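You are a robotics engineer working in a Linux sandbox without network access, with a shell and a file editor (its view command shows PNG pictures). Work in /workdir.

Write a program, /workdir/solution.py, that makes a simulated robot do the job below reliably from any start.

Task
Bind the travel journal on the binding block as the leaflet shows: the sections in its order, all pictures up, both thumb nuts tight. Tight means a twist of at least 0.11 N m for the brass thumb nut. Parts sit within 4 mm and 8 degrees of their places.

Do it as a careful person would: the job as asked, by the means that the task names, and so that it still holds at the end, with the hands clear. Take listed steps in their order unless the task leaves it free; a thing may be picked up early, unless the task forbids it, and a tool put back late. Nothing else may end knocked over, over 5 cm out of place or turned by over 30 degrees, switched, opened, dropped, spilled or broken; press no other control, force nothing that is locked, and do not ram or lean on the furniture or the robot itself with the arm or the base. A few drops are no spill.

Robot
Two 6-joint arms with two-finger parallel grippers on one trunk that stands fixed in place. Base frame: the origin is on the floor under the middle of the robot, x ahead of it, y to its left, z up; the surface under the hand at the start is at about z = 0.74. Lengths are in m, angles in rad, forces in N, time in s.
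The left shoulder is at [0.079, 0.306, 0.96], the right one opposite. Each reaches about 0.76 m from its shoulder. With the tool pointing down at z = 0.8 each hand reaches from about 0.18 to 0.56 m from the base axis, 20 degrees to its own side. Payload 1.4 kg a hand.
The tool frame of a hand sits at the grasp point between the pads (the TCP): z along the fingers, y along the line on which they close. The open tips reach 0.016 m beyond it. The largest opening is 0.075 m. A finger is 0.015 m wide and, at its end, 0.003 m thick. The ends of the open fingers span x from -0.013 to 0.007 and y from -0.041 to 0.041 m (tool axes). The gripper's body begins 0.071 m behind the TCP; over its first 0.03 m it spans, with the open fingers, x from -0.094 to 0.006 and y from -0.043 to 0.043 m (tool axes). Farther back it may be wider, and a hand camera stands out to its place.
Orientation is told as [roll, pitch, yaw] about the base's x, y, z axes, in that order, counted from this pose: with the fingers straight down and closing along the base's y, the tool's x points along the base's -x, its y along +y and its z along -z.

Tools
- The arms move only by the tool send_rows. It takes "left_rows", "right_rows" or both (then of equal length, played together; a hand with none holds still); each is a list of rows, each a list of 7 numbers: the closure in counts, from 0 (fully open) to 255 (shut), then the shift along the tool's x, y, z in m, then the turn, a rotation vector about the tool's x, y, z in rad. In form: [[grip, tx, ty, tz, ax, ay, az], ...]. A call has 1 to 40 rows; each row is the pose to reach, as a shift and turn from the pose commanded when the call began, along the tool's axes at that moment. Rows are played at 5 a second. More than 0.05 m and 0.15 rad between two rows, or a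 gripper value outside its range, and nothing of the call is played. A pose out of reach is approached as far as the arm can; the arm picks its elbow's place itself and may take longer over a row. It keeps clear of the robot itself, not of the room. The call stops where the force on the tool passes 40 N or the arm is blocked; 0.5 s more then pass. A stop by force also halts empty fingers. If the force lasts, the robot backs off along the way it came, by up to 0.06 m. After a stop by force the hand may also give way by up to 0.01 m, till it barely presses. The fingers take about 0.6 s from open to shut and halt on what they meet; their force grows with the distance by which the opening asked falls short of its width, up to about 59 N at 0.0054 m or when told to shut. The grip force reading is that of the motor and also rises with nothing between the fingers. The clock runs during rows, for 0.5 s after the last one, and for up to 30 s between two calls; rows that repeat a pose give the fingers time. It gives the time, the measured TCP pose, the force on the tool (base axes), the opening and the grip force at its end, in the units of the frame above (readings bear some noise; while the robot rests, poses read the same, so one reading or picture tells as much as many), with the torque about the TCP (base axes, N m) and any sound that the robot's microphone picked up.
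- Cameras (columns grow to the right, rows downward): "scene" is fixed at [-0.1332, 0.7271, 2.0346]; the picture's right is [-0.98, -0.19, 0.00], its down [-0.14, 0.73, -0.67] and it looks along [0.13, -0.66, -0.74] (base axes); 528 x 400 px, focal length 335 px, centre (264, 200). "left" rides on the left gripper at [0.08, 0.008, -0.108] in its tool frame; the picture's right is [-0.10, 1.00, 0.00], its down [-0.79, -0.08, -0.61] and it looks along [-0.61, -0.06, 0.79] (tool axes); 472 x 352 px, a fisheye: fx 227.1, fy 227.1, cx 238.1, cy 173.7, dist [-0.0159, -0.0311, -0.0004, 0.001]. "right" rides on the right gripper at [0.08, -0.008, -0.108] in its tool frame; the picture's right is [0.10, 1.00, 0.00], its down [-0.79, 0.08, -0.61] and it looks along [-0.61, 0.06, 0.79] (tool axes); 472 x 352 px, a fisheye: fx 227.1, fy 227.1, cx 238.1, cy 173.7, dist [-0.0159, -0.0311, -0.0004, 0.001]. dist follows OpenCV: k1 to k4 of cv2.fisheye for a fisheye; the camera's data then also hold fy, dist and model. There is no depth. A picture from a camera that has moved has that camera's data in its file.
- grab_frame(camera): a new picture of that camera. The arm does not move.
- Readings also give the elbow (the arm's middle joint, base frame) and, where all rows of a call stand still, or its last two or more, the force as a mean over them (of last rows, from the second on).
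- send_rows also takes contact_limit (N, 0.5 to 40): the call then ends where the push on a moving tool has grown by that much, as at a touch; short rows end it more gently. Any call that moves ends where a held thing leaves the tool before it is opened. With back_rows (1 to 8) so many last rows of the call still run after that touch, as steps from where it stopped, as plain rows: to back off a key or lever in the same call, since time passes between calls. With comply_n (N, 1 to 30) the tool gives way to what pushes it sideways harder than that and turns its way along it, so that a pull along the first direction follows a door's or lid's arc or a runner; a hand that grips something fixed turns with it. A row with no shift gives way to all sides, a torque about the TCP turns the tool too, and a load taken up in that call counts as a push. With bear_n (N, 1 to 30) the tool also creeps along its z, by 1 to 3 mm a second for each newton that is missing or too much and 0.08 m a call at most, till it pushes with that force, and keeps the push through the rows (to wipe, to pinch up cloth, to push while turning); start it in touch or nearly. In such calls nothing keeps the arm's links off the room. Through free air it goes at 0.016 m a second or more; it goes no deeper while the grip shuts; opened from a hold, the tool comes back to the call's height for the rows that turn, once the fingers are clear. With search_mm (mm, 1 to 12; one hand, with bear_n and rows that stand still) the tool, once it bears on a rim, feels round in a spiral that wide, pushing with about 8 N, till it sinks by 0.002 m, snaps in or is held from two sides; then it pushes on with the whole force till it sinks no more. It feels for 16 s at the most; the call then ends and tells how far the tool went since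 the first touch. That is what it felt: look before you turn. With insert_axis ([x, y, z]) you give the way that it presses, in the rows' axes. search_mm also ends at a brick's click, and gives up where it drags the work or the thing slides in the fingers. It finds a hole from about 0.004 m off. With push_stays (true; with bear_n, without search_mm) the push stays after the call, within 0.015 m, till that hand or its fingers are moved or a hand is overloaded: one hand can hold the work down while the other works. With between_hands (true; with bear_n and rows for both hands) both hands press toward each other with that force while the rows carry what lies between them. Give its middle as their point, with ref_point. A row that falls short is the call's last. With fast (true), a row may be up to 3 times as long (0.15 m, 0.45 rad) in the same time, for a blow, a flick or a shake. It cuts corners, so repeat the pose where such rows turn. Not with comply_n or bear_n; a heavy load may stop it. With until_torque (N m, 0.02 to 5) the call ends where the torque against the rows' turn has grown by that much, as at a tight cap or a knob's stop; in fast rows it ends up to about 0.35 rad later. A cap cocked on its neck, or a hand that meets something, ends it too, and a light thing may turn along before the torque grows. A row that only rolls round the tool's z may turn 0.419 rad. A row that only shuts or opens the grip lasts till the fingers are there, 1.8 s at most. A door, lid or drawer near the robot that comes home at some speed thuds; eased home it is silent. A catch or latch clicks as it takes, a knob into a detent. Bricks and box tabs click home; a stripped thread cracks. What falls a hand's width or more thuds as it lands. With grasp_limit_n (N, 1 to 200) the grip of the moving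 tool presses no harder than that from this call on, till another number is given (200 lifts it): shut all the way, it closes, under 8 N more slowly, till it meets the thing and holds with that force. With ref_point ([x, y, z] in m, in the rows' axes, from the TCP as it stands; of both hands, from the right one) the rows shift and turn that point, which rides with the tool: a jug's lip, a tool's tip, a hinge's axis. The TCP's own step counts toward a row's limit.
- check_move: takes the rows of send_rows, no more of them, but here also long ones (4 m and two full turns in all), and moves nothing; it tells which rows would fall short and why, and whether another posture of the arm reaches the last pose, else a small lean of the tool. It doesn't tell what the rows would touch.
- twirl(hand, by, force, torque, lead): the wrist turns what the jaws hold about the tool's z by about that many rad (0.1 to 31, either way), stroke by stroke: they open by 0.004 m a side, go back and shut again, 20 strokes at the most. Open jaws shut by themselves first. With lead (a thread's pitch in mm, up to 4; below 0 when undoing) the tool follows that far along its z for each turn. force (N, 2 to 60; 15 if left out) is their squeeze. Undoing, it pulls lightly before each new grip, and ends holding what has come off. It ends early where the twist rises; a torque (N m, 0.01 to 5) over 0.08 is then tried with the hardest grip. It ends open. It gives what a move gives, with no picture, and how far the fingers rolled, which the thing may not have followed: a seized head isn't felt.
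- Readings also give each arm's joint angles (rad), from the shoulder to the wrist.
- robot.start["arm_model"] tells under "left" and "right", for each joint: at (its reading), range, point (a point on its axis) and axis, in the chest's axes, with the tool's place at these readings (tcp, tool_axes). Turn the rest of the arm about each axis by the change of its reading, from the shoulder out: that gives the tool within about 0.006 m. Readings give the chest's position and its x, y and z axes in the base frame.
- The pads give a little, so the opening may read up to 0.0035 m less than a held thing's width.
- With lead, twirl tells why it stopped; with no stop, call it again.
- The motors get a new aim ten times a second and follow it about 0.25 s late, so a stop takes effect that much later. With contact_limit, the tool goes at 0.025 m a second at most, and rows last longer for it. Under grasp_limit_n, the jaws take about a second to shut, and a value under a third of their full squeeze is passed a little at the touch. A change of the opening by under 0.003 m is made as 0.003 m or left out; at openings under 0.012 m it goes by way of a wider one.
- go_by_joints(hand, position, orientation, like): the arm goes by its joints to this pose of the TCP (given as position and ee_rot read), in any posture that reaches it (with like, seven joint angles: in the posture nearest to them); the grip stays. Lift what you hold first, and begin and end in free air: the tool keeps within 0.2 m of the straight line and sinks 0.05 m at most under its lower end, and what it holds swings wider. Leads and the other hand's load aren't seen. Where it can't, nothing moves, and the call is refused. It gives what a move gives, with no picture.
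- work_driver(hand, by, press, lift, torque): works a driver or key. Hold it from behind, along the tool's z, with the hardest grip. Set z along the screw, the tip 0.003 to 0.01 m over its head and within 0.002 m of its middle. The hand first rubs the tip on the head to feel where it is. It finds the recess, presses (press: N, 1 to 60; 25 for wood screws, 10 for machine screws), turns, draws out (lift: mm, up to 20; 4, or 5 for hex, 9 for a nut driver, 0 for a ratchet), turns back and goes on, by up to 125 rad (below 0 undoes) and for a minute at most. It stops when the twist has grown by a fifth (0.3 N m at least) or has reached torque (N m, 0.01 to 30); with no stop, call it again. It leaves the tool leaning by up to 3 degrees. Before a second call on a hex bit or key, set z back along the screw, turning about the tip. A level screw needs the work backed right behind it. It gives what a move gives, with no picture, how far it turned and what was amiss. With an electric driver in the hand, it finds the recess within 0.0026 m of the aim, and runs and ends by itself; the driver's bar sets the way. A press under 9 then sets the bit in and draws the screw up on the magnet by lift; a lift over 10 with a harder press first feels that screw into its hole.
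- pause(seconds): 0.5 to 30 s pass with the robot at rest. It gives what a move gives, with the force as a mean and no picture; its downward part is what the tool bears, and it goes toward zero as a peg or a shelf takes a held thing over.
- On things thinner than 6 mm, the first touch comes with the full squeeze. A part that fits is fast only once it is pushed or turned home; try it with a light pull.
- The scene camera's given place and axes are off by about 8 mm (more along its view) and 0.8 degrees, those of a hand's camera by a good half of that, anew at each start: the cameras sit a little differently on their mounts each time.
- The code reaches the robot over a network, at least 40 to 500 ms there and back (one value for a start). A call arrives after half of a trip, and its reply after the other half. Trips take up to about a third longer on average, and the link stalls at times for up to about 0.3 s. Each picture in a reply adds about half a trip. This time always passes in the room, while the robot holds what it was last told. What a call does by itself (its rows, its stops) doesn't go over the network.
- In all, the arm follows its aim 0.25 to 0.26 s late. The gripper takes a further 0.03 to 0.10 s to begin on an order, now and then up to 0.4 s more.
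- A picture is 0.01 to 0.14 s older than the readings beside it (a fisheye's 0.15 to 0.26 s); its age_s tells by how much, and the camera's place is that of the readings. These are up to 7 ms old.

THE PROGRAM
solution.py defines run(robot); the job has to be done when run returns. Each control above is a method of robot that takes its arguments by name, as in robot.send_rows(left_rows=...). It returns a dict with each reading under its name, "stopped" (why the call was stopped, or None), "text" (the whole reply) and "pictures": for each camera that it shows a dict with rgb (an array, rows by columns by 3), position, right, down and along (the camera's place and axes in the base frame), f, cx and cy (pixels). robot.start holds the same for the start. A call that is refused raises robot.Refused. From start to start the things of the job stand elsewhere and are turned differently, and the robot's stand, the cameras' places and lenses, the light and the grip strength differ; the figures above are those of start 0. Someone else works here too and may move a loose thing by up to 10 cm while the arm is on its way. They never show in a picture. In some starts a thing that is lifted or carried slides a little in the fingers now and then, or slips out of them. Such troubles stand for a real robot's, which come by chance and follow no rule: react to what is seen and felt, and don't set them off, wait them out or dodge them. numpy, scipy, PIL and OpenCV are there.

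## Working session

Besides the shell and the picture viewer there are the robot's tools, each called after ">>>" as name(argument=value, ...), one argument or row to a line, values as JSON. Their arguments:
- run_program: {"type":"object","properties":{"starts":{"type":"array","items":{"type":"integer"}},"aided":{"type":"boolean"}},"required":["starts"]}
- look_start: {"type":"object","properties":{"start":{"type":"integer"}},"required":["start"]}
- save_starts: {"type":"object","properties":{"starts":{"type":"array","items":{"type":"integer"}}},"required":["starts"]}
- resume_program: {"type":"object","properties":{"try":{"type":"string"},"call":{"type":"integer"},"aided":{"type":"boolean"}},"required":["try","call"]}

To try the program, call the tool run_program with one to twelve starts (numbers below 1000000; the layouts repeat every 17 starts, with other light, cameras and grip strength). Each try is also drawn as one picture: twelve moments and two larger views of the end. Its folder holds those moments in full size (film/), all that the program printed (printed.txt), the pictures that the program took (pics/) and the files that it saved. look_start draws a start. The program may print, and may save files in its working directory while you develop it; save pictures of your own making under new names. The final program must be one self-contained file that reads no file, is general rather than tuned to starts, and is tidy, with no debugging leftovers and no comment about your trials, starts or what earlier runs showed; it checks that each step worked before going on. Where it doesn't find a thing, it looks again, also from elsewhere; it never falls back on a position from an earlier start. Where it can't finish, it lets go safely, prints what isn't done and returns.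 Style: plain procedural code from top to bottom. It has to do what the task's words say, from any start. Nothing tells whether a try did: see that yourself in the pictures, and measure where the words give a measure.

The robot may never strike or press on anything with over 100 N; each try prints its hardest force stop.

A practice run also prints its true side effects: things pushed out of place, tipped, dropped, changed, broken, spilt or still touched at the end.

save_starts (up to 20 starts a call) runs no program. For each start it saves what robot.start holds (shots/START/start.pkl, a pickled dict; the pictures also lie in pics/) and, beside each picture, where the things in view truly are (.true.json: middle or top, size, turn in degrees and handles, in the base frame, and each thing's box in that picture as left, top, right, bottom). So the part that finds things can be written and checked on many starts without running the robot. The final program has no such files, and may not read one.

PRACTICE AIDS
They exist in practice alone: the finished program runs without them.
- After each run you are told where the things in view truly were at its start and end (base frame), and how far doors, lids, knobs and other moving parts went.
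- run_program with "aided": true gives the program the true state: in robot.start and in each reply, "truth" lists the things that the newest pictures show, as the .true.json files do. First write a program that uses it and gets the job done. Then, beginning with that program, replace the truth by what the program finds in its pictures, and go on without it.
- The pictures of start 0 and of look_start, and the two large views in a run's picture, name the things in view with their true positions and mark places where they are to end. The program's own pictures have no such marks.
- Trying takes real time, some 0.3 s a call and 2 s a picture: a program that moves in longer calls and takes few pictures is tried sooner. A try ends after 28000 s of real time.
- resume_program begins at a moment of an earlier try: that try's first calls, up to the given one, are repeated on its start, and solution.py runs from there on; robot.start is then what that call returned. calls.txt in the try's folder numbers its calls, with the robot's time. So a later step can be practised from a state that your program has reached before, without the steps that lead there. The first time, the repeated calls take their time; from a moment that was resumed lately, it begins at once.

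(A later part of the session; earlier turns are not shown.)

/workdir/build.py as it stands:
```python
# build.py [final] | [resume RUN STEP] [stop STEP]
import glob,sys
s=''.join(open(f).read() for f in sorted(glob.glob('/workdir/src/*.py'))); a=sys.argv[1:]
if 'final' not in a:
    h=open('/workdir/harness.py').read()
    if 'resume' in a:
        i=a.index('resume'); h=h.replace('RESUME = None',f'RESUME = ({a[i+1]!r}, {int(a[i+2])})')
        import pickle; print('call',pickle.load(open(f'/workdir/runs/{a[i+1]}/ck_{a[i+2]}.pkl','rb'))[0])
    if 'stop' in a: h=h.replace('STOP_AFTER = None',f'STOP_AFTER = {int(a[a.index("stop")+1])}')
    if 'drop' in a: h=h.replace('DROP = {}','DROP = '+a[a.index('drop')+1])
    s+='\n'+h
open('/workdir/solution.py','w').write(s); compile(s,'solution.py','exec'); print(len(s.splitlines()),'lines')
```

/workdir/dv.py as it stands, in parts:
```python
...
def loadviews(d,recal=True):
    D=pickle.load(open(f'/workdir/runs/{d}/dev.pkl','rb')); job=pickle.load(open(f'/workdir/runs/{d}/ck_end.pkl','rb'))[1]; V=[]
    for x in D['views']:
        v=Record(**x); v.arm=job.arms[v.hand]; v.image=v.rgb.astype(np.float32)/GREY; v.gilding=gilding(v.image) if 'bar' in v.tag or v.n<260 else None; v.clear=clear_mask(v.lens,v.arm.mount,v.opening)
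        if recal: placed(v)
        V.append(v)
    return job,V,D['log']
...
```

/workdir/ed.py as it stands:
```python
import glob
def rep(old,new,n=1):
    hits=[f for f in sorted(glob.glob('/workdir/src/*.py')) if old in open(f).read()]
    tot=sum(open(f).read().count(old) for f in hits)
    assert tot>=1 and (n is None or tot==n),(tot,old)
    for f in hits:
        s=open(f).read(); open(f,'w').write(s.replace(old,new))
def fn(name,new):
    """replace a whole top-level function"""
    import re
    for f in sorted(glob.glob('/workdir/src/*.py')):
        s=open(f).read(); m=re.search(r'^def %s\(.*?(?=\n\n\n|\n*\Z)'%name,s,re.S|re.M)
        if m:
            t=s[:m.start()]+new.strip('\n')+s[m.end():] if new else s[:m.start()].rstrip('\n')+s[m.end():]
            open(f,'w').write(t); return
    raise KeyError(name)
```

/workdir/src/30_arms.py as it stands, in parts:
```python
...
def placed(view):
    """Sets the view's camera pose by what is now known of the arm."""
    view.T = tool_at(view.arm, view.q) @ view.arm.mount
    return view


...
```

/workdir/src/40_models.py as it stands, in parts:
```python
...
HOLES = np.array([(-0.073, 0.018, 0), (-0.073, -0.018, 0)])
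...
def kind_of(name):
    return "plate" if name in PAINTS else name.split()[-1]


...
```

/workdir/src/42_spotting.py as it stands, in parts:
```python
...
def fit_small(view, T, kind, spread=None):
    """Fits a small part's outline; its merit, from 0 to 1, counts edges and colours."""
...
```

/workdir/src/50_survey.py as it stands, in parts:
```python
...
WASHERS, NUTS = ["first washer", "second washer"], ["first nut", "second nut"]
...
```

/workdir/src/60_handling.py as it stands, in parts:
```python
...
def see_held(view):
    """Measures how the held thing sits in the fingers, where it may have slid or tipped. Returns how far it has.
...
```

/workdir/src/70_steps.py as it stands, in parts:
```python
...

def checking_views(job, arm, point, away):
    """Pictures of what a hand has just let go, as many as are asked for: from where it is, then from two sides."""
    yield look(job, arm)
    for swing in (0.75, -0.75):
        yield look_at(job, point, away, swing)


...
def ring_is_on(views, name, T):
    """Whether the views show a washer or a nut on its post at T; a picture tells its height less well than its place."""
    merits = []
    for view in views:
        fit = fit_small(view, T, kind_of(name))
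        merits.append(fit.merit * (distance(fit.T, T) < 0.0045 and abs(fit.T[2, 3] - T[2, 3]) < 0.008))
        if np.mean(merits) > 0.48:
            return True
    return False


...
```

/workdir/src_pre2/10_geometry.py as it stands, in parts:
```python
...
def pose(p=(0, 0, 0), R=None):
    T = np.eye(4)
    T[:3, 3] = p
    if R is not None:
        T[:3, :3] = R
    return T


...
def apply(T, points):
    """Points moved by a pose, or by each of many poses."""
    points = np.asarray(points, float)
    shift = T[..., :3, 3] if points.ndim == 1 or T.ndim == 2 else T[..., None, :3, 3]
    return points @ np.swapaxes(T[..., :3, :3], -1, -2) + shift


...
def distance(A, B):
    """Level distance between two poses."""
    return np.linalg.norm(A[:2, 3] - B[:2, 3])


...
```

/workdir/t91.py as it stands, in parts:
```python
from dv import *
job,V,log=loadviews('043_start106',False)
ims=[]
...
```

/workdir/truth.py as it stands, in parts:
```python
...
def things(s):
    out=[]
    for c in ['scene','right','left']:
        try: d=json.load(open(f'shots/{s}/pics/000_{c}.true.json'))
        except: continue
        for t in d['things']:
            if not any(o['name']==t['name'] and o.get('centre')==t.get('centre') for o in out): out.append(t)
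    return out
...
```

```bash
cd /workdir && python - <<'EOF'
from ed import *
rep('"""Whether the views show a washer or a nut on its post at T; a picture tells its height less well than its place."""','"""Whether the views show a washer or a nut on its post at T; they tell its height less well than its place."""')
EOF
cat > t92.py <<'EOF'
from dv import *
neg={'nut':[],'washer':[]}; pos={'nut':[],'washer':[]}
def merit(v,name,T):
    fit=fit_small(v,T,kind_of(name)); return fit.merit*(distance(fit.T,T)<0.0045 and abs(fit.T[2,3]-T[2,3])<0.008)
for s in range(102,114):
    job,V,log=loadviews(f'043_start{s}',False)
    for v in V:
        if not v.tag.startswith(('checking_views','look_at:')) or 'block' not in v.things or 'front' not in v.things or v.things['front'][2,3]<0.8: continue
        who=v.tag.split(':')[1]; B=v.things['block']
        if np.linalg.norm(v.T[:3,3]-apply(B,HOLES.mean(0)))>0.26: continue
        order=['front']+WASHERS+NUTS
        if who not in order: continue
        for k,name in enumerate(order[1:],1):
            T=B@pose(HOLES[(k-1)%2]+(0,0,0.056 if name in NUTS else 0.0415))
            if k>order.index(who) and not (name in NUTS and k-2>order.index(who)): neg[kind_of(name)].append((round(merit(v,name,T),2),s,v.n))
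            if k==order.index(who) and v.tag.startswith('checking'): pos[kind_of(name)].append((round(merit(v,name,T),2),s,v.n))
for k in neg: print(k,'absent',len(neg[k]),sorted(neg[k])[-5:],'present',len(pos[k]),sorted(pos[k])[:5])
# the held plates: old estimate against new
job,V,log=loadviews('043_start106',False)
for n in (258,260,263,269,274,276):
    v=min(V,key=lambda v:abs(v.n-n)); a=v.arm; placed(v); a.opening=v.opening; a.held=Record(name=v.held[0],T=v.held[1],grasp=Record(width=0.0558))
    print(n,round(see_held(v)*1e3,1),a.held.seen,end='; ')
EOF
python t92.py
```

```text
nut absent 94 [(np.float64(0.92), 112, 781), (np.float64(0.95), 103, 555), (np.float64(0.95), 112, 584), (np.float64(0.97), 107, 444), (np.float64(0.97), 110, 552)] present 23 [(np.float64(0.15), 104, 551), (np.float64(0.68), 106, 676), (np.float64(0.68), 108, 436), (np.float64(0.76), 109, 480), (np.float64(0.82), 102, 603)]
washer absent 34 [(np.float64(0.29), 110, 351), (np.float64(0.35), 106, 560), (np.float64(0.35), 110, 351), (np.float64(0.36), 113, 412), (np.float64(0.39), 106, 560)] present 25 [(np.float64(0.0), 113, 456), (np.float64(0.19), 104, 470), (np.float64(0.59), 107, 353), (np.float64(0.62), 112, 433), (np.float64(0.63), 105, 327)]
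258 4.3 True; 260 0.2 True; 263 1.8 True; 269 2.1 True; 274 0.4 True; 276 2.3 True; 
```

```bash
cd /workdir && sed -i "s/if k>order.index(who) and not/if k>order.index(who) and (name not in v.things or v.things[name][2,3]<0.8) and not/; /^# the held plates/,\$d" t92.py && python t92.py
```

```text
nut absent 73 [(np.float64(0.12), 113, 470), (np.float64(0.14), 113, 470), (np.float64(0.14), 113, 536), (np.float64(0.15), 113, 555), (np.float64(0.16), 112, 518)] present 23 [(np.float64(0.15), 104, 551), (np.float64(0.68), 106, 676), (np.float64(0.68), 108, 436), (np.float64(0.76), 109, 480), (np.float64(0.82), 102, 603)]
washer absent 34 [(np.float64(0.29), 110, 351), (np.float64(0.35), 106, 560), (np.float64(0.35), 110, 351), (np.float64(0.36), 113, 412), (np.float64(0.39), 106, 560)] present 25 [(np.float64(0.0), 113, 456), (np.float64(0.19), 104, 470), (np.float64(0.59), 107, 353), (np.float64(0.62), 112, 433), (np.float64(0.63), 105, 327)]
```

```bash
cd /workdir && cp -r src src_bak_044 && python build.py
```

```text
3151 lines
```

>>> run_program(
  starts=[114,115,116,117,118,119,120,121,123,126,129,130],
  aided=false,
)

```text
start 114: the program ran to its end; ended at 1720 s after 727 calls; force stops 0; side effects: none; picture: runs/044_start114/film.png
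truly, at the start (base frame, m): binding block middle [0.46, 0.123, 0.755], turned -89.0 degrees; brass post bar middle [0.275, -0.22, 0.77], turned -153.0 degrees; black back cover middle [0.334, 0.161, 0.756], turned -68.0 degrees; purple journal section middle [0.412, -0.091, 0.756], turned -94.0 degrees; yellow journal section middle [0.325, 0.363, 0.756], turned -85.0 degrees; teal journal section middle [0.588, 0.387, 0.756], turned -85.0 degrees; red journal section middle [0.5, -0.097, 0.756], turned -94.0 degrees; green journal section middle [0.413, 0.371, 0.756], turned -85.0 degrees; pink journal section middle [0.588, -0.104, 0.756], turned -94.0 degrees; blue journal section middle [0.5, 0.379, 0.756], turned -85.0 degrees; orange journal section middle [0.325, -0.084, 0.756], turned -94.0 degrees; brown front cover middle [0.574, 0.163, 0.756], turned -101.0 degrees; leather washer middle [0.435, -0.236, 0.758], turned 90.0 degrees; leather washer middle [0.485, -0.237, 0.758], turned 90.0 degrees; brass thumb nut middle [0.519, -0.298, 0.746], turned -159.0 degrees; brass thumb nut middle [0.664, -0.327, 0.746], turned -149.0 degrees
truly, at the end (base frame, m): binding block middle [0.46, 0.123, 0.755], turned -89.0 degrees; black back cover middle [0.459, 0.122, 0.772], turned -89.0 degrees; purple journal section middle [0.459, 0.123, 0.775], turned -90.0 degrees; yellow journal section middle [0.46, 0.122, 0.779], turned -90.0 degrees; teal journal section middle [0.459, 0.123, 0.783], turned -89.0 degrees; red journal section middle [0.459, 0.123, 0.787], turned -90.0 degrees; pink journal section middle [0.459, 0.123, 0.795], turned -90.0 degrees; blue journal section middle [0.459, 0.123, 0.799], turned -90.0 degrees; orange journal section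 middle [0.459, 0.123, 0.803], turned -90.0 degrees; brown front cover middle [0.459, 0.123, 0.807], turned -90.0 degrees; leather washer middle [0.477, 0.195, 0.811], turned 131.0 degrees; leather washer middle [0.441, 0.196, 0.811], turned -86.0 degrees; brass thumb nut middle [0.477, 0.196, 0.82], turned -16.0 degrees; brass thumb nut middle [0.441, 0.196, 0.82], turned -50.0 degrees; red paint tube middle [0.375, -0.399, 0.75], turned -82.0 degrees; white card box left front ear middle [0.364, -0.531, 0.741], turned to -0.0 degrees (shut 90.0, open 0.0)
truly, parts that move: white card box left side turns from 90 (shut) to 0 (open) degrees: 0 at the start, 0 to 0 on the way, 0 at the end; white card box left front ear turns from 90 (shut) to 0 (open) degrees: -0 at the start, -0 to -0 on the way, -0 at the end; white card box left back ear turns from 90 (shut) to 0 (open) degrees: 0 at the start, 0 to 0 on the way, 0 at the end; white card box inner wall turns from 90 (shut) to 0 (open) degrees: 0 at the start, 0 to 0 on the way, 0 at the end
The journal is bound. The nuts took 0.26 and 0.30 N m, as read.
calls 727 t 1720 pictures 172 mishaps 0

start 115: the program ran to its end; ended at 2191 s after 881 calls; force stops 0; side effects: none; picture: runs/044_start115/film.png
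truly, at the start (base frame, m): binding block middle [0.518, 0.096, 0.755], turned -96.0 degrees; brass post bar middle [0.576, -0.342, 0.77], turned -108.0 degrees; black back cover middle [0.375, 0.103, 0.756], turned -108.0 degrees; purple journal section middle [0.465, -0.13, 0.756], turned -90.0 degrees; yellow journal section middle [0.377, 0.343, 0.756], turned -99.0 degrees; teal journal section middle [0.638, 0.302, 0.756], turned -99.0 degrees; red journal section middle [0.553, -0.13, 0.756], turned -90.0 degrees; green journal section middle [0.464, 0.329, 0.756], turned -99.0 degrees; pink journal section middle [0.641, -0.13, 0.756], turned -90.0 degrees; blue journal section middle [0.551, 0.316, 0.756], turned -99.0 degrees; orange journal section middle [0.377, -0.129, 0.756], turned -90.0 degrees; brown front cover middle [0.676, 0.111, 0.756], turned -86.0 degrees; leather washer middle [0.438, -0.274, 0.758], turned 93.0 degrees; leather washer middle [0.488, -0.271, 0.758], turned 93.0 degrees; brass thumb nut middle [0.378, -0.368, 0.746], turned 34.0 degrees; drying rest middle [0.375, 0.103, 0.747], turned -108.0 degrees
truly, at the end (base frame, m): binding block middle [0.518, 0.096, 0.755], turned -96.0 degrees; black back cover middle [0.517, 0.096, 0.772], turned -96.0 degrees; purple journal section middle [0.518, 0.096, 0.775], turned -96.0 degrees; yellow journal section middle [0.517, 0.096, 0.779], turned -96.0 degrees; teal journal section middle [0.518, 0.096, 0.783], turned -96.0 degrees; red journal section middle [0.518, 0.095, 0.787], turned -96.0 degrees; green journal section middle [0.518, 0.096, 0.791], turned -97.0 degrees; pink journal section middle [0.517, 0.095, 0.795], turned -96.0 degrees; blue journal section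 middle [0.518, 0.096, 0.799], turned -96.0 degrees; orange journal section middle [0.518, 0.096, 0.803], turned -96.0 degrees; brown front cover middle [0.517, 0.097, 0.807], turned -97.0 degrees; leather washer middle [0.508, 0.171, 0.811], turned -49.0 degrees; leather washer middle [0.544, 0.167, 0.811], turned -49.0 degrees; brass thumb nut middle [0.544, 0.166, 0.82], turned -108.0 degrees; brass thumb nut middle [0.508, 0.17, 0.82], turned 92.0 degrees; red paint tube middle [0.425, -0.449, 0.75], turned -82.0 degrees
truly, parts that move: white card box left front ear turns from 90 (shut) to 0 (open) degrees: -0 at the start, -0 to -0 on the way, -0 at the end
The journal is bound. The nuts took 0.26 and 0.26 N m, as read.
calls 881 t 2191 pictures 183 mishaps 1

start 116: the program ran to its end; ended at 1517 s after 666 calls; force stops 0; side effects: none; picture: runs/044_start116/film.png
truly, at the start (base frame, m): binding block middle [0.407, 0.027, 0.755], turned -74.0 degrees; brass post bar middle [0.385, -0.405, 0.77], turned 15.0 degrees; black back cover middle [0.279, 0.053, 0.756], turned -89.0 degrees; purple journal section middle [0.361, -0.195, 0.756], turned -90.0 degrees; yellow journal section middle [0.27, 0.273, 0.756], turned -80.0 degrees; teal journal section middle [0.53, 0.318, 0.756], turned -80.0 degrees; red journal section middle [0.449, -0.195, 0.756], turned -90.0 degrees; green journal section middle [0.357, 0.288, 0.756], turned -80.0 degrees; pink journal section middle [0.537, -0.195, 0.756], turned -90.0 degrees; blue journal section middle [0.444, 0.303, 0.756], turned -80.0 degrees; orange journal section middle [0.273, -0.195, 0.756], turned -90.0 degrees; brown front cover middle [0.55, 0.023, 0.756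], turned -90.0 degrees; leather washer middle [0.382, -0.322, 0.758], turned 91.0 degrees; leather washer middle [0.432, -0.322, 0.758], turned 91.0 degrees; brass thumb nut middle [0.491, -0.404, 0.746], turned 81.0 degrees; brass thumb nut middle [0.21, -0.135, 0.746], turned -151.0 degrees
truly, at the end (base frame, m): binding block middle [0.407, 0.027, 0.755], turned -74.0 degrees; black back cover middle [0.407, 0.028, 0.772], turned -74.0 degrees; purple journal section middle [0.407, 0.027, 0.775], turned -74.0 degrees; yellow journal section middle [0.408, 0.027, 0.779], turned -75.0 degrees; teal journal section middle [0.408, 0.027, 0.783], turned -75.0 degrees; red journal section middle [0.408, 0.027, 0.787], turned -74.0 degrees; green journal section middle [0.407, 0.027, 0.791], turned -74.0 degrees; pink journal section middle [0.407, 0.027, 0.795], turned -74.0 degrees; blue journal section middle [0.407, 0.027, 0.799], turned -74.0 degrees; orange journal section middle [0.407, 0.027, 0.803], turned -74.0 degrees; brown front cover middle [0.407, 0.027, 0.807], turned -75.0 degrees; leather washer middle [0.404, 0.102, 0.811], turned 117.0 degrees; leather washer middle [0.37, 0.093, 0.811], turned 121.0 degrees; brass thumb nut middle [0.37, 0.093, 0.82], turned 45.0 degrees; brass thumb nut middle [0.405, 0.102, 0.82], turned 127.0 degrees; red paint tube middle [0.325, -0.499, 0.75], turned -82.0 degrees
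truly, parts that move: white card box left front ear turns from 90 (shut) to 0 (open) degrees: -0 at the start, -0 to -0 on the way, -0 at the end
The journal is bound. The nuts took 0.25 and 0.32 N m, as read.
calls 666 t 1517 pictures 157 mishaps 1

start 117: the program ran to its end; ended at 2045 s after 807 calls; force stops 0; side effects: none; picture: runs/044_start117/film.png
truly, at the start (base frame, m): binding block middle [0.518, 0.043, 0.755], turned -99.0 degrees; brass post bar middle [0.594, -0.405, 0.77], turned -68.0 degrees; black back cover middle [0.363, 0.032, 0.756], turned -103.0 degrees; purple journal section middle [0.459, -0.2, 0.756], turned -84.0 degrees; yellow journal section middle [0.364, 0.246, 0.756], turned -84.0 degrees; teal journal section middle [0.627, 0.272, 0.756], turned -84.0 degrees; red journal section middle [0.547, -0.191, 0.756], turned -84.0 degrees; green journal section middle [0.452, 0.255, 0.756], turned -84.0 degrees; pink journal section middle [0.635, -0.182, 0.756], turned -84.0 degrees; blue journal section middle [0.539, 0.263, 0.756], turned -84.0 degrees; orange journal section middle [0.372, -0.209, 0.756], turned -84.0 degrees; brown front cover middle [0.655, 0.013, 0.756], turned -94.0 degrees; leather washer middle [0.485, -0.338, 0.758], turned 90.0 degrees; leather washer middle [0.535, -0.338, 0.758], turned 90.0 degrees; brass thumb nut middle [0.34, -0.087, 0.746], turned 32.0 degrees; brass thumb nut middle [0.427, -0.395, 0.746], turned 145.0 degrees
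truly, at the end (base frame, m): binding block middle [0.518, 0.043, 0.755], turned -99.0 degrees; black back cover middle [0.518, 0.042, 0.772], turned -98.0 degrees; purple journal section middle [0.518, 0.043, 0.775], turned -99.0 degrees; yellow journal section middle [0.518, 0.043, 0.779], turned -99.0 degrees; teal journal section middle [0.518, 0.043, 0.783], turned -99.0 degrees; red journal section middle [0.518, 0.043, 0.787], turned -99.0 degrees; green journal section middle [0.518, 0.043, 0.791], turned -99.0 degrees; pink journal section middle [0.518, 0.043, 0.795], turned -99.0 degrees; blue journal section middle [0.518, 0.043, 0.799], turned -99.0 degrees; orange journal section middle [0.517, 0.043, 0.803], turned -99.0 degrees; brown front cover middle [0.517, 0.043, 0.807], turned -99.0 degrees; leather washer middle [0.512, 0.118, 0.811], turned -34.0 degrees; leather washer middle [0.547, 0.112, 0.811], turned -4.0 degrees; brass thumb nut middle [0.547, 0.112, 0.82], turned 60.0 degrees; brass thumb nut middle [0.511, 0.118, 0.82], turned 4.0 degrees; red paint tube middle [0.425, -0.498, 0.75], turned -82.0 degrees
truly, parts that move: white card box left front ear turns from 90 (shut) to 0 (open) degrees: -0 at the start, -0 to -0 on the way, -0 at the end
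The journal is bound. The nuts took 0.27 and 0.27 N m, as read.
calls 807 t 2044 pictures 176 mishaps 0

start 118: the program ran to its end; ended at 1598 s after 695 calls; force stops 0; side effects: none; picture: runs/044_start118/film.png
truly, at the start (base frame, m): binding block middle [0.407, 0.175, 0.755], turned -101.0 degrees; brass post bar middle [0.617, -0.263, 0.77], turned 134.0 degrees; black back cover middle [0.257, 0.217, 0.756], turned -90.0 degrees; purple journal section middle [0.36, -0.043, 0.756], turned -94.0 degrees; yellow journal section middle [0.293, 0.458, 0.756], turned -99.0 degrees; teal journal section middle [0.554, 0.417, 0.756], turned -99.0 degrees; red journal section middle [0.448, -0.05, 0.756], turned -94.0 degrees; green journal section middle [0.38, 0.444, 0.756], turned -99.0 degrees; pink journal section middle [0.535, -0.057, 0.756], turned -94.0 degrees; blue journal section middle [0.467, 0.431, 0.756], turned -99.0 degrees; orange journal section middle [0.272, -0.037, 0.756], turned -94.0 degrees; brown front cover middle [0.548, 0.215, 0.756], turned -96.0 degrees; leather washer middle [0.385, -0.188, 0.758], turned 90.0 degrees; leather washer middle [0.435, -0.188, 0.758], turned 90.0 degrees; brass thumb nut middle [0.258, -0.226, 0.746], turned -117.0 degrees; brass thumb nut middle [0.217, 0.077, 0.746], turned -103.0 degrees
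truly, at the end (base frame, m): binding block middle [0.407, 0.175, 0.755], turned -101.0 degrees; black back cover middle [0.406, 0.175, 0.772], turned -101.0 degrees; purple journal section middle [0.406, 0.176, 0.775], turned -102.0 degrees; yellow journal section middle [0.407, 0.176, 0.779], turned -102.0 degrees; teal journal section middle [0.406, 0.175, 0.783], turned -102.0 degrees; red journal section middle [0.406, 0.176, 0.787], turned -102.0 degrees; green journal section middle [0.406, 0.175, 0.791], turned -102.0 degrees; blue journal section middle [0.405, 0.175, 0.799], turned -102.0 degrees; orange journal section middle [0.406, 0.176, 0.803], turned -102.0 degrees; brown front cover middle [0.406, 0.176, 0.807], turned -102.0 degrees; leather washer middle [0.403, 0.251, 0.811], turned 114.0 degrees; leather washer middle [0.438, 0.244, 0.811], turned 130.0 degrees; brass thumb nut middle [0.404, 0.251, 0.82], turned -22.0 degrees; brass thumb nut middle [0.439, 0.243, 0.82], turned -36.0 degrees; white card box left front ear middle [0.314, -0.481, 0.741], turned to -0.0 degrees (shut 90.0, open 0.0); red paint tube middle [0.325, -0.348, 0.75], turned -82.0 degrees
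truly, parts that move: white card box left side turns from 90 (shut) to 0 (open) degrees: 0 at the start, 0 to 0 on the way, 0 at the end; white card box left back ear turns from 90 (shut) to 0 (open) degrees: 0 at the start, 0 to 0 on the way, 0 at the end; white card box left lid wing turns from 90 (shut) to 0 (open) degrees: 0 at the start, 0 to 0 on the way, 0 at the end; white card box left front ear turns from 90 (shut) to 0 (open) degrees: -0 at the start, -0 to -0 on the way, -0 at the end; white card box inner wall turns from 90 (shut) to 0 (open) degrees: 0 at the start, 0 to 0 on the way, 0 at the end
The journal is bound. The nuts took 0.30 and 0.30 N m, as read.
calls 695 t 1598 pictures 165 mishaps 0

start 119: the program ran to its end; ended at 2278 s after 917 calls; force stops 0; side effects: none; picture: runs/044_start119/film.png
truly, at the start (base frame, m): binding block middle [0.523, -0.023, 0.755], turned -92.0 degrees; brass post bar middle [0.682, -0.164, 0.77], turned 166.0 degrees; black back cover middle [0.375, -0.048, 0.756], turned -72.0 degrees; purple journal section middle [0.439, -0.26, 0.756], turned -90.0 degrees; yellow journal section middle [0.484, 0.186, 0.756], turned -81.0 degrees; teal journal section middle [0.745, 0.227, 0.756], turned -81.0 degrees; red journal section middle [0.527, -0.26, 0.756], turned -90.0 degrees; green journal section middle [0.571, 0.2, 0.756], turned -81.0 degrees; pink journal section middle [0.615, -0.259, 0.756], turned -90.0 degrees; blue journal section middle [0.658, 0.213, 0.756], turned -81.0 degrees; orange journal section middle [0.351, -0.26, 0.756], turned -90.0 degrees; brown front cover middle [0.644, -0.018, 0.756], turned -100.0 degrees; leather washer middle [0.485,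 -0.388, 0.758], turned 90.0 degrees; leather washer middle [0.535, -0.388, 0.758], turned 90.0 degrees; brass thumb nut middle [0.52, -0.454, 0.746], turned -93.0 degrees; brass thumb nut middle [0.338, -0.392, 0.746], turned -54.0 degrees
truly, at the end (base frame, m): binding block middle [0.523, -0.023, 0.755], turned -92.0 degrees; black back cover middle [0.523, -0.022, 0.772], turned -92.0 degrees; purple journal section middle [0.524, -0.022, 0.775], turned -92.0 degrees; yellow journal section middle [0.523, -0.022, 0.779], turned -92.0 degrees; teal journal section middle [0.523, -0.022, 0.783], turned -92.0 degrees; red journal section middle [0.523, -0.023, 0.787], turned -92.0 degrees; green journal section middle [0.523, -0.022, 0.791], turned -92.0 degrees; pink journal section middle [0.523, -0.023, 0.795], turned -92.0 degrees; blue journal section middle [0.523, -0.023, 0.799], turned -92.0 degrees; orange journal section middle [0.523, -0.022, 0.803], turned -92.0 degrees; brown front cover middle [0.523, -0.022, 0.807], turned -92.0 degrees; leather washer middle [0.507, 0.051, 0.811], turned -48.0 degrees; leather washer middle [0.544, 0.051, 0.811], turned -52.0 degrees; brass thumb nut middle [0.544, 0.05, 0.82], turned 99.0 degrees; brass thumb nut middle [0.508, 0.051, 0.82], turned 139.0 degrees; red paint tube middle [0.425, -0.549, 0.75], turned -82.0 degrees
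truly, parts that move: white card box left front ear turns from 90 (shut) to 0 (open) degrees: -0 at the start, -0 to -0 on the way, -0 at the end
The journal is bound. The nuts took 0.27 and 0.26 N m, as read.
calls 917 t 2278 pictures 189 mishaps 0

start 120: the program did not end by itself; ended at 6288 s after 3033 calls; force stops 0; side effects: none; picture: runs/044_start120/film.png
truly, at the start (base frame, m): binding block middle [0.421, 0.02, 0.755], turned -90.0 degrees; brass post bar middle [0.353, -0.402, 0.77], turned 85.0 degrees; black back cover middle [0.272, 0.005, 0.756], turned -85.0 degrees; purple journal section middle [0.388, -0.195, 0.756], turned -87.0 degrees; yellow journal section middle [0.295, 0.229, 0.756], turned -83.0 degrees; teal journal section middle [0.557, 0.262, 0.756], turned -83.0 degrees; red journal section middle [0.476, -0.19, 0.756], turned -87.0 degrees; green journal section middle [0.383, 0.24, 0.756], turned -83.0 degrees; pink journal section middle [0.564, -0.185, 0.756], turned -87.0 degrees; blue journal section middle [0.47, 0.251, 0.756], turned -83.0 degrees; orange journal section middle [0.3, -0.199, 0.756], turned -87.0 degrees; brown front cover middle [0.563, 0.039, 0.756], turned -85.0 degrees; leather washer middle [0.394, -0.33, 0.758], turned 90.0 degrees; leather washer middle [0.444, -0.33, 0.758], turned 90.0 degrees; brass thumb nut middle [0.516, -0.371, 0.748], turned -1.0 degrees; brass thumb nut middle [0.429, -0.415, 0.746], turned -68.0 degrees
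truly, at the end (base frame, m): binding block middle [0.421, 0.019, 0.755], turned -90.0 degrees; black back cover middle [0.421, 0.019, 0.772], turned -89.0 degrees; purple journal section middle [0.422, 0.019, 0.775], turned -89.0 degrees; yellow journal section middle [0.422, 0.019, 0.779], turned -89.0 degrees; teal journal section middle [0.422, 0.019, 0.783], turned -89.0 degrees; red journal section middle [0.422, 0.019, 0.787], turned -89.0 degrees; green journal section middle [0.422, 0.019, 0.791], turned -89.0 degrees; pink journal section middle [0.422, 0.019, 0.795], turned -89.0 degrees; blue journal section middle [0.42, 0.019, 0.799], turned -90.0 degrees; orange journal section middle [0.42, 0.019, 0.803], turned -90.0 degrees; brown front cover middle [0.42, 0.019, 0.807], turned -90.0 degrees; leather washer middle [0.438, 0.092, 0.811], turned -87.0 degrees; leather washer middle [0.403, 0.092, 0.811], turned 108.0 degrees; brass thumb nut middle [0.403, 0.092, 0.826], turned -108.0 degrees; brass thumb nut middle [0.439, 0.092, 0.82], turned -76.0 degrees; drying rest middle [0.563, 0.039, 0.747], turned -84.0 degrees
truly, parts that move: white card box left back ear turns from 90 (shut) to 0 (open) degrees: 0 at the start, 0 to 0 on the way, 0 at the end; white card box inner wall turns from 90 (shut) to 0 (open) degrees: 0 at the start, 0 to 0 on the way, 0 at the end

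start 121: the program ran to its end; ended at 2638 s after 970 calls; force stops 0; side effects: none; picture: runs/044_start121/film.png
truly, at the start (base frame, m): binding block middle [0.507, 0.015, 0.755], turned -96.0 degrees; brass post bar middle [0.347, -0.328, 0.77], turned -156.0 degrees; black back cover middle [0.361, 0.006, 0.756], turned -77.0 degrees; purple journal section middle [0.461, -0.195, 0.756], turned -90.0 degrees; yellow journal section middle [0.394, 0.313, 0.756], turned -107.0 degrees; teal journal section middle [0.646, 0.234, 0.756], turned -107.0 degrees; red journal section middle [0.549, -0.195, 0.756], turned -90.0 degrees; green journal section middle [0.478, 0.287, 0.756], turned -107.0 degrees; pink journal section middle [0.637, -0.195, 0.756], turned -90.0 degrees; blue journal section middle [0.562, 0.26, 0.756], turned -107.0 degrees; orange journal section middle [0.373, -0.195, 0.756], turned -90.0 degrees; brown front cover middle [0.634, 0.033, 0.756], turned -78.0 degrees; leather washer middle [0.519, -0.328, 0.758], turned 91.0 degrees; leather washer middle [0.569, -0.327, 0.758], turned 91.0 degrees; brass thumb nut middle [0.708, -0.383, 0.746], turned -103.0 degrees; brass thumb nut middle [0.402, -0.423, 0.746], turned 36.0 degrees
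truly, at the end (base frame, m): binding block middle [0.507, 0.015, 0.755], turned -97.0 degrees; black back cover middle [0.506, 0.016, 0.772], turned -97.0 degrees; purple journal section middle [0.506, 0.015, 0.775], turned -97.0 degrees; yellow journal section middle [0.506, 0.016, 0.779], turned -97.0 degrees; teal journal section middle [0.506, 0.016, 0.783], turned -97.0 degrees; red journal section middle [0.506, 0.015, 0.787], turned -97.0 degrees; green journal section middle [0.506, 0.016, 0.791], turned -97.0 degrees; pink journal section middle [0.506, 0.015, 0.795], turned -97.0 degrees; blue journal section middle [0.505, 0.016, 0.799], turned -97.0 degrees; orange journal section middle [0.505, 0.016, 0.803], turned -97.0 degrees; brown front cover middle [0.506, 0.016, 0.807], turned -98.0 degrees; leather washer middle [0.533, 0.086, 0.811], turned 159.0 degrees; leather washer middle [0.497, 0.091, 0.811], turned -158.0 degrees; brass thumb nut middle [0.497, 0.09, 0.82], turned 56.0 degrees; brass thumb nut middle [0.533, 0.085, 0.82], turned 106.0 degrees; red paint tube middle [0.425, -0.498, 0.75], turned -82.0 degrees
truly, parts that move: white card box left front ear turns from 90 (shut) to 0 (open) degrees: -0 at the start, -0 to -0 on the way, -0 at the end
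The journal is bound. The nuts took 0.27 and 0.30 N m, as read.
calls 970 t 2638 pictures 232 mishaps 3

start 123: the program ran to its end; ended at 1733 s after 737 calls; force stops 0; side effects: none; picture: runs/044_start123/film.png
truly, at the start (base frame, m): binding block middle [0.451, 0.174, 0.755], turned -86.0 degrees; black back cover middle [0.318, 0.199, 0.756], turned -102.0 degrees; purple journal section middle [0.407, -0.038, 0.756], turned -88.0 degrees; yellow journal section middle [0.353, 0.434, 0.756], turned -102.0 degrees; teal journal section middle [0.611, 0.379, 0.756], turned -102.0 degrees; red journal section middle [0.495, -0.034, 0.756], turned -88.0 degrees; green journal section middle [0.439, 0.415, 0.756], turned -102.0 degrees; pink journal section middle [0.582, -0.031, 0.756], turned -88.0 degrees; blue journal section middle [0.525, 0.397, 0.756], turned -102.0 degrees; orange journal section middle [0.319, -0.041, 0.756], turned -88.0 degrees; brown front cover middle [0.617, 0.183, 0.756], turned -77.0 degrees; leather washer middle [0.549, -0.214, 0.758], turned 99.0 degrees; leather washer middle [0.598, -0.206, 0.758], turned 99.0 degrees; brass thumb nut middle [0.284, -0.19, 0.746], turned 90.0 degrees; brass thumb nut middle [0.257, 0.005, 0.746], turned 159.0 degrees; drying rest middle [0.318, 0.199, 0.747], turned -102.0 degrees
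truly, at the end (base frame, m): binding block middle [0.451, 0.174, 0.755], turned -86.0 degrees; black back cover middle [0.45, 0.174, 0.772], turned -86.0 degrees; purple journal section middle [0.45, 0.174, 0.775], turned -86.0 degrees; yellow journal section middle [0.45, 0.173, 0.779], turned -86.0 degrees; teal journal section middle [0.45, 0.174, 0.783], turned -86.0 degrees; red journal section middle [0.45, 0.174, 0.787], turned -86.0 degrees; pink journal section middle [0.45, 0.173, 0.795], turned -86.0 degrees; orange journal section middle [0.45, 0.174, 0.803], turned -86.0 degrees; brown front cover middle [0.449, 0.174, 0.807], turned -86.0 degrees; leather washer middle [0.463, 0.248, 0.811], turned -14.0 degrees; leather washer middle [0.428, 0.246, 0.811], turned -171.0 degrees; brass thumb nut middle [0.427, 0.245, 0.82], turned 12.0 degrees; brass thumb nut middle [0.463, 0.248, 0.82], turned 35.0 degrees; white card box left front ear middle [0.364, -0.481, 0.741], turned to -0.0 degrees (shut 90.0, open 0.0); red paint tube middle [0.375, -0.348, 0.75], turned -82.0 degrees; white card box inner wall middle [0.315, -0.6, 0.741], turned to 0.0 degrees (shut 90.0, open 0.0)
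truly, parts that move: white card box left side turns from 90 (shut) to 0 (open) degrees: 0 at the start, 0 to 0 on the way, 0 at the end; white card box left back ear turns from 90 (shut) to 0 (open) degrees: 0 at the start, 0 to 0 on the way, 0 at the end; white card box left front ear turns from 90 (shut) to 0 (open) degrees: -0 at the start, -0 to -0 on the way, -0 at the end; white card box inner wall turns from 90 (shut) to 0 (open) degrees: 0 at the start, 0 to 0 on the way, 0 at the end; white card box front wall turns from 90 (shut) to 0 (open) degrees: -0 at the start, -0 to -0 on the way, -0 at the end
The journal is bound. The nuts took 0.29 and 0.30 N m, as read.
calls 737 t 1733 pictures 178 mishaps 1

start 126: the program ran to its end; ended at 2114 s after 877 calls; force stops 0; side effects: none; picture: runs/044_start126/film.png
truly, at the start (base frame, m): binding block middle [0.512, 0.017, 0.755], turned -96.0 degrees; brass post bar middle [0.618, -0.409, 0.77], turned 21.0 degrees; black back cover middle [0.387, 0.039, 0.756], turned -91.0 degrees; purple journal section middle [0.441, -0.193, 0.756], turned -94.0 degrees; yellow journal section middle [0.369, 0.236, 0.756], turned -83.0 degrees; teal journal section middle [0.631, 0.269, 0.756], turned -83.0 degrees; red journal section middle [0.529, -0.199, 0.756], turned -94.0 degrees; green journal section middle [0.456, 0.247, 0.756], turned -83.0 degrees; pink journal section middle [0.616, -0.206, 0.756], turned -94.0 degrees; blue journal section middle [0.543, 0.258, 0.756], turned -83.0 degrees; orange journal section middle [0.353, -0.186, 0.756], turned -94.0 degrees; brown front cover middle [0.664, -0.009, 0.756], turned -100.0 degrees; leather washer middle [0.485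, -0.338, 0.758], turned 90.0 degrees; leather washer middle [0.535, -0.338, 0.758], turned 90.0 degrees; brass thumb nut middle [0.48, -0.412, 0.746], turned -169.0 degrees; brass thumb nut middle [0.325, -0.305, 0.746], turned -111.0 degrees
truly, at the end (base frame, m): binding block middle [0.512, 0.017, 0.755], turned -96.0 degrees; black back cover middle [0.511, 0.018, 0.772], turned -96.0 degrees; purple journal section middle [0.511, 0.018, 0.775], turned -96.0 degrees; yellow journal section middle [0.512, 0.018, 0.779], turned -97.0 degrees; teal journal section middle [0.511, 0.018, 0.783], turned -97.0 degrees; red journal section middle [0.511, 0.018, 0.787], turned -97.0 degrees; green journal section middle [0.511, 0.018, 0.791], turned -97.0 degrees; pink journal section middle [0.511, 0.018, 0.795], turned -97.0 degrees; blue journal section middle [0.511, 0.018, 0.799], turned -97.0 degrees; orange journal section middle [0.511, 0.018, 0.803], turned -97.0 degrees; brown front cover middle [0.511, 0.018, 0.807], turned -96.0 degrees; leather washer middle [0.537, 0.088, 0.811], turned 174.0 degrees; leather washer middle [0.503, 0.093, 0.811], turned -26.0 degrees; brass thumb nut middle [0.502, 0.092, 0.82], turned -83.0 degrees; brass thumb nut middle [0.538, 0.088, 0.82], turned 52.0 degrees; red paint tube middle [0.425, -0.499, 0.75], turned -82.0 degrees
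truly, parts that move: white card box left front ear turns from 90 (shut) to 0 (open) degrees: -0 at the start, -0 to -0 on the way, -0 at the end
The journal is bound. The nuts took 0.30 and 0.30 N m, as read.
calls 877 t 2114 pictures 182 mishaps 0

start 129: the program ran to its end; ended at 1858 s after 774 calls; force stops 0; side effects: none; picture: runs/044_start129/film.png
truly, at the start (base frame, m): binding block middle [0.504, 0.095, 0.755], turned -101.0 degrees; black back cover middle [0.37, 0.039, 0.756], turned -81.0 degrees; purple journal section middle [0.451, -0.156, 0.756], turned -87.0 degrees; yellow journal section middle [0.376, 0.315, 0.756], turned -83.0 degrees; teal journal section middle [0.638, 0.349, 0.756], turned -83.0 degrees; red journal section middle [0.539, -0.151, 0.756], turned -87.0 degrees; green journal section middle [0.464, 0.327, 0.756], turned -83.0 degrees; blue journal section middle [0.551, 0.338, 0.756], turned -83.0 degrees; orange journal section middle [0.363, -0.161, 0.756], turned -87.0 degrees; brown front cover middle [0.659, 0.123, 0.756], turned -79.0 degrees; leather washer middle [0.485, -0.288, 0.758], turned 90.0 degrees; leather washer middle [0.535, -0.288, 0.758], turned 90.0 degrees; drying rest middle [0.37, 0.039, 0.747], turned -81.0 degrees; red paint tube middle [0.425, -0.448, 0.75], turned -82.0 degrees; white card box left front ear middle [0.414, -0.581, 0.741], turned to -0.0 degrees (shut 90.0, open 0.0); yellow paint tube middle [0.5, -0.448, 0.75], turned -96.0 degrees
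truly, at the end (base frame, m): binding block middle [0.504, 0.095, 0.755], turned -101.0 degrees; black back cover middle [0.503, 0.096, 0.772], turned -101.0 degrees; purple journal section middle [0.503, 0.096, 0.775], turned -101.0 degrees; yellow journal section middle [0.503, 0.096, 0.779], turned -102.0 degrees; teal journal section middle [0.503, 0.096, 0.783], turned -102.0 degrees; red journal section middle [0.503, 0.096, 0.787], turned -102.0 degrees; green journal section middle [0.503, 0.095, 0.791], turned -102.0 degrees; pink journal section middle [0.503, 0.096, 0.795], turned -102.0 degrees; blue journal section middle [0.503, 0.096, 0.799], turned -102.0 degrees; orange journal section middle [0.504, 0.096, 0.803], turned -102.0 degrees; brown front cover middle [0.502, 0.097, 0.807], turned -102.0 degrees; leather washer middle [0.535, 0.164, 0.811], turned 145.0 degrees; leather washer middle [0.5, 0.171, 0.811], turned -46.0 degrees; brass thumb nut middle [0.5, 0.171, 0.82], turned -77.0 degrees; brass thumb nut middle [0.535, 0.163, 0.82], turned 145.0 degrees; red paint tube middle [0.425, -0.448, 0.75], turned -82.0 degrees
truly, parts that move: white card box left front ear turns from 90 (shut) to 0 (open) degrees: -0 at the start, -0 to -0 on the way, -0 at the end; white card box inner wall turns from 90 (shut) to 0 (open) degrees: 0 at the start, 0 to 0 on the way, 0 at the end; white card box wall top turns from 90 (shut) to 0 (open) degrees: -0 at the start, -0 to -0 on the way, -0 at the end; white card box left side turns from 90 (shut) to 0 (open) degrees: 0 at the start, 0 to 0 on the way, 0 at the end
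The journal is bound. The nuts took 0.30 and 0.32 N m, as read.
calls 774 t 1858 pictures 178 mishaps 0

start 130: the program ran to its end; ended at 2002 s after 803 calls; force stops 0; side effects: none; picture: runs/044_start130/film.png
truly, at the start (base frame, m): binding block middle [0.355, 0.092, 0.755], turned 98.0 degrees; brass post bar middle [0.554, -0.325, 0.778], turned 134.0 degrees; black back cover middle [0.221, 0.074, 0.756], turned -101.0 degrees; purple journal section middle [0.311, -0.137, 0.756], turned -95.0 degrees; yellow journal section middle [0.224, 0.306, 0.756], turned -82.0 degrees; teal journal section middle [0.485, 0.345, 0.756], turned -82.0 degrees; red journal section middle [0.398, -0.145, 0.756], turned -95.0 degrees; green journal section middle [0.311, 0.319, 0.756], turned -82.0 degrees; pink journal section middle [0.486, -0.153, 0.756], turned -95.0 degrees; blue journal section middle [0.398, 0.332, 0.756], turned -82.0 degrees; orange journal section middle [0.223, -0.13, 0.756], turned -95.0 degrees; brown front cover middle [0.482, 0.086, 0.756], turned -78.0 degrees; leather washer middle [0.425, -0.316, 0.758], turned 97.0 degrees; leather washer middle [0.475, -0.31, 0.758], turned 97.0 degrees; brass thumb nut middle [0.285, -0.249, 0.746], turned -85.0 degrees; drying rest middle [0.221, 0.074, 0.747], turned -101.0 degrees
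truly, at the end (base frame, m): binding block middle [0.354, 0.091, 0.755], turned 99.0 degrees; brown front cover middle [0.354, 0.091, 0.807], turned 99.0 degrees; leather washer middle [0.347, 0.017, 0.811], turned 141.0 degrees; leather washer middle [0.382, 0.021, 0.811], turned 138.0 degrees; brass thumb nut middle [0.347, 0.017, 0.82], turned 167.0 degrees; brass thumb nut middle [0.383, 0.022, 0.82], turned -156.0 degrees; red paint tube middle [0.275, -0.449, 0.75], turned -82.0 degrees; yellow paint tube middle [0.35, -0.449, 0.75], turned -96.0 degrees; white card box left front ear middle [0.264, -0.581, 0.741], turned to -0.0 degrees (shut 90.0, open 0.0); drying rest middle [0.354, 0.326, 0.747], turned -82.0 degrees; white card box left side middle [0.358, -0.581, 0.741], turned to 0.0 degrees (shut 90.0, open 0.0); blue paint tube middle [0.425, -0.449, 0.75], turned -86.0 degrees; fittings board middle [0.435, -0.315, 0.749], turned -83.0 degrees; white card box left back ear middle [0.449, -0.581, 0.741], turned to 0.0 degrees (shut 90.0, open 0.0); white card box wall top middle [0.241, -0.7, 0.741], turned to -0.0 degrees (shut 90.0, open 0.0); white card box inner wall middle [0.215, -0.7, 0.741], turned to 0.0 degrees (shut 90.0, open 0.0)
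truly, parts that move: white card box left back ear turns from 90 (shut) to 0 (open) degrees: 0 at the start, 0 to 0 on the way, 0 at the end; white card box left lid wing turns from 90 (shut) to 0 (open) degrees: 0 at the start, 0 to 0 on the way, 0 at the end; white card box left front ear turns from 90 (shut) to 0 (open) degrees: -0 at the start, -0 to -0 on the way, -0 at the end; white card box left side turns from 90 (shut) to 0 (open) degrees: 0 at the start, 0 to 0 on the way, 0 at the end; white card box wall top turns from 90 (shut) to 0 (open) degrees: -0 at the start, -0 to -0 on the way, -0 at the end; white card box inner wall turns from 90 (shut) to 0 (open) degrees: 0 at the start, 0 to 0 on the way, 0 at the end
The journal is bound. The nuts took 0.30 and 0.29 N m, as read.
calls 803 t 2002 pictures 185 mishaps 3
```

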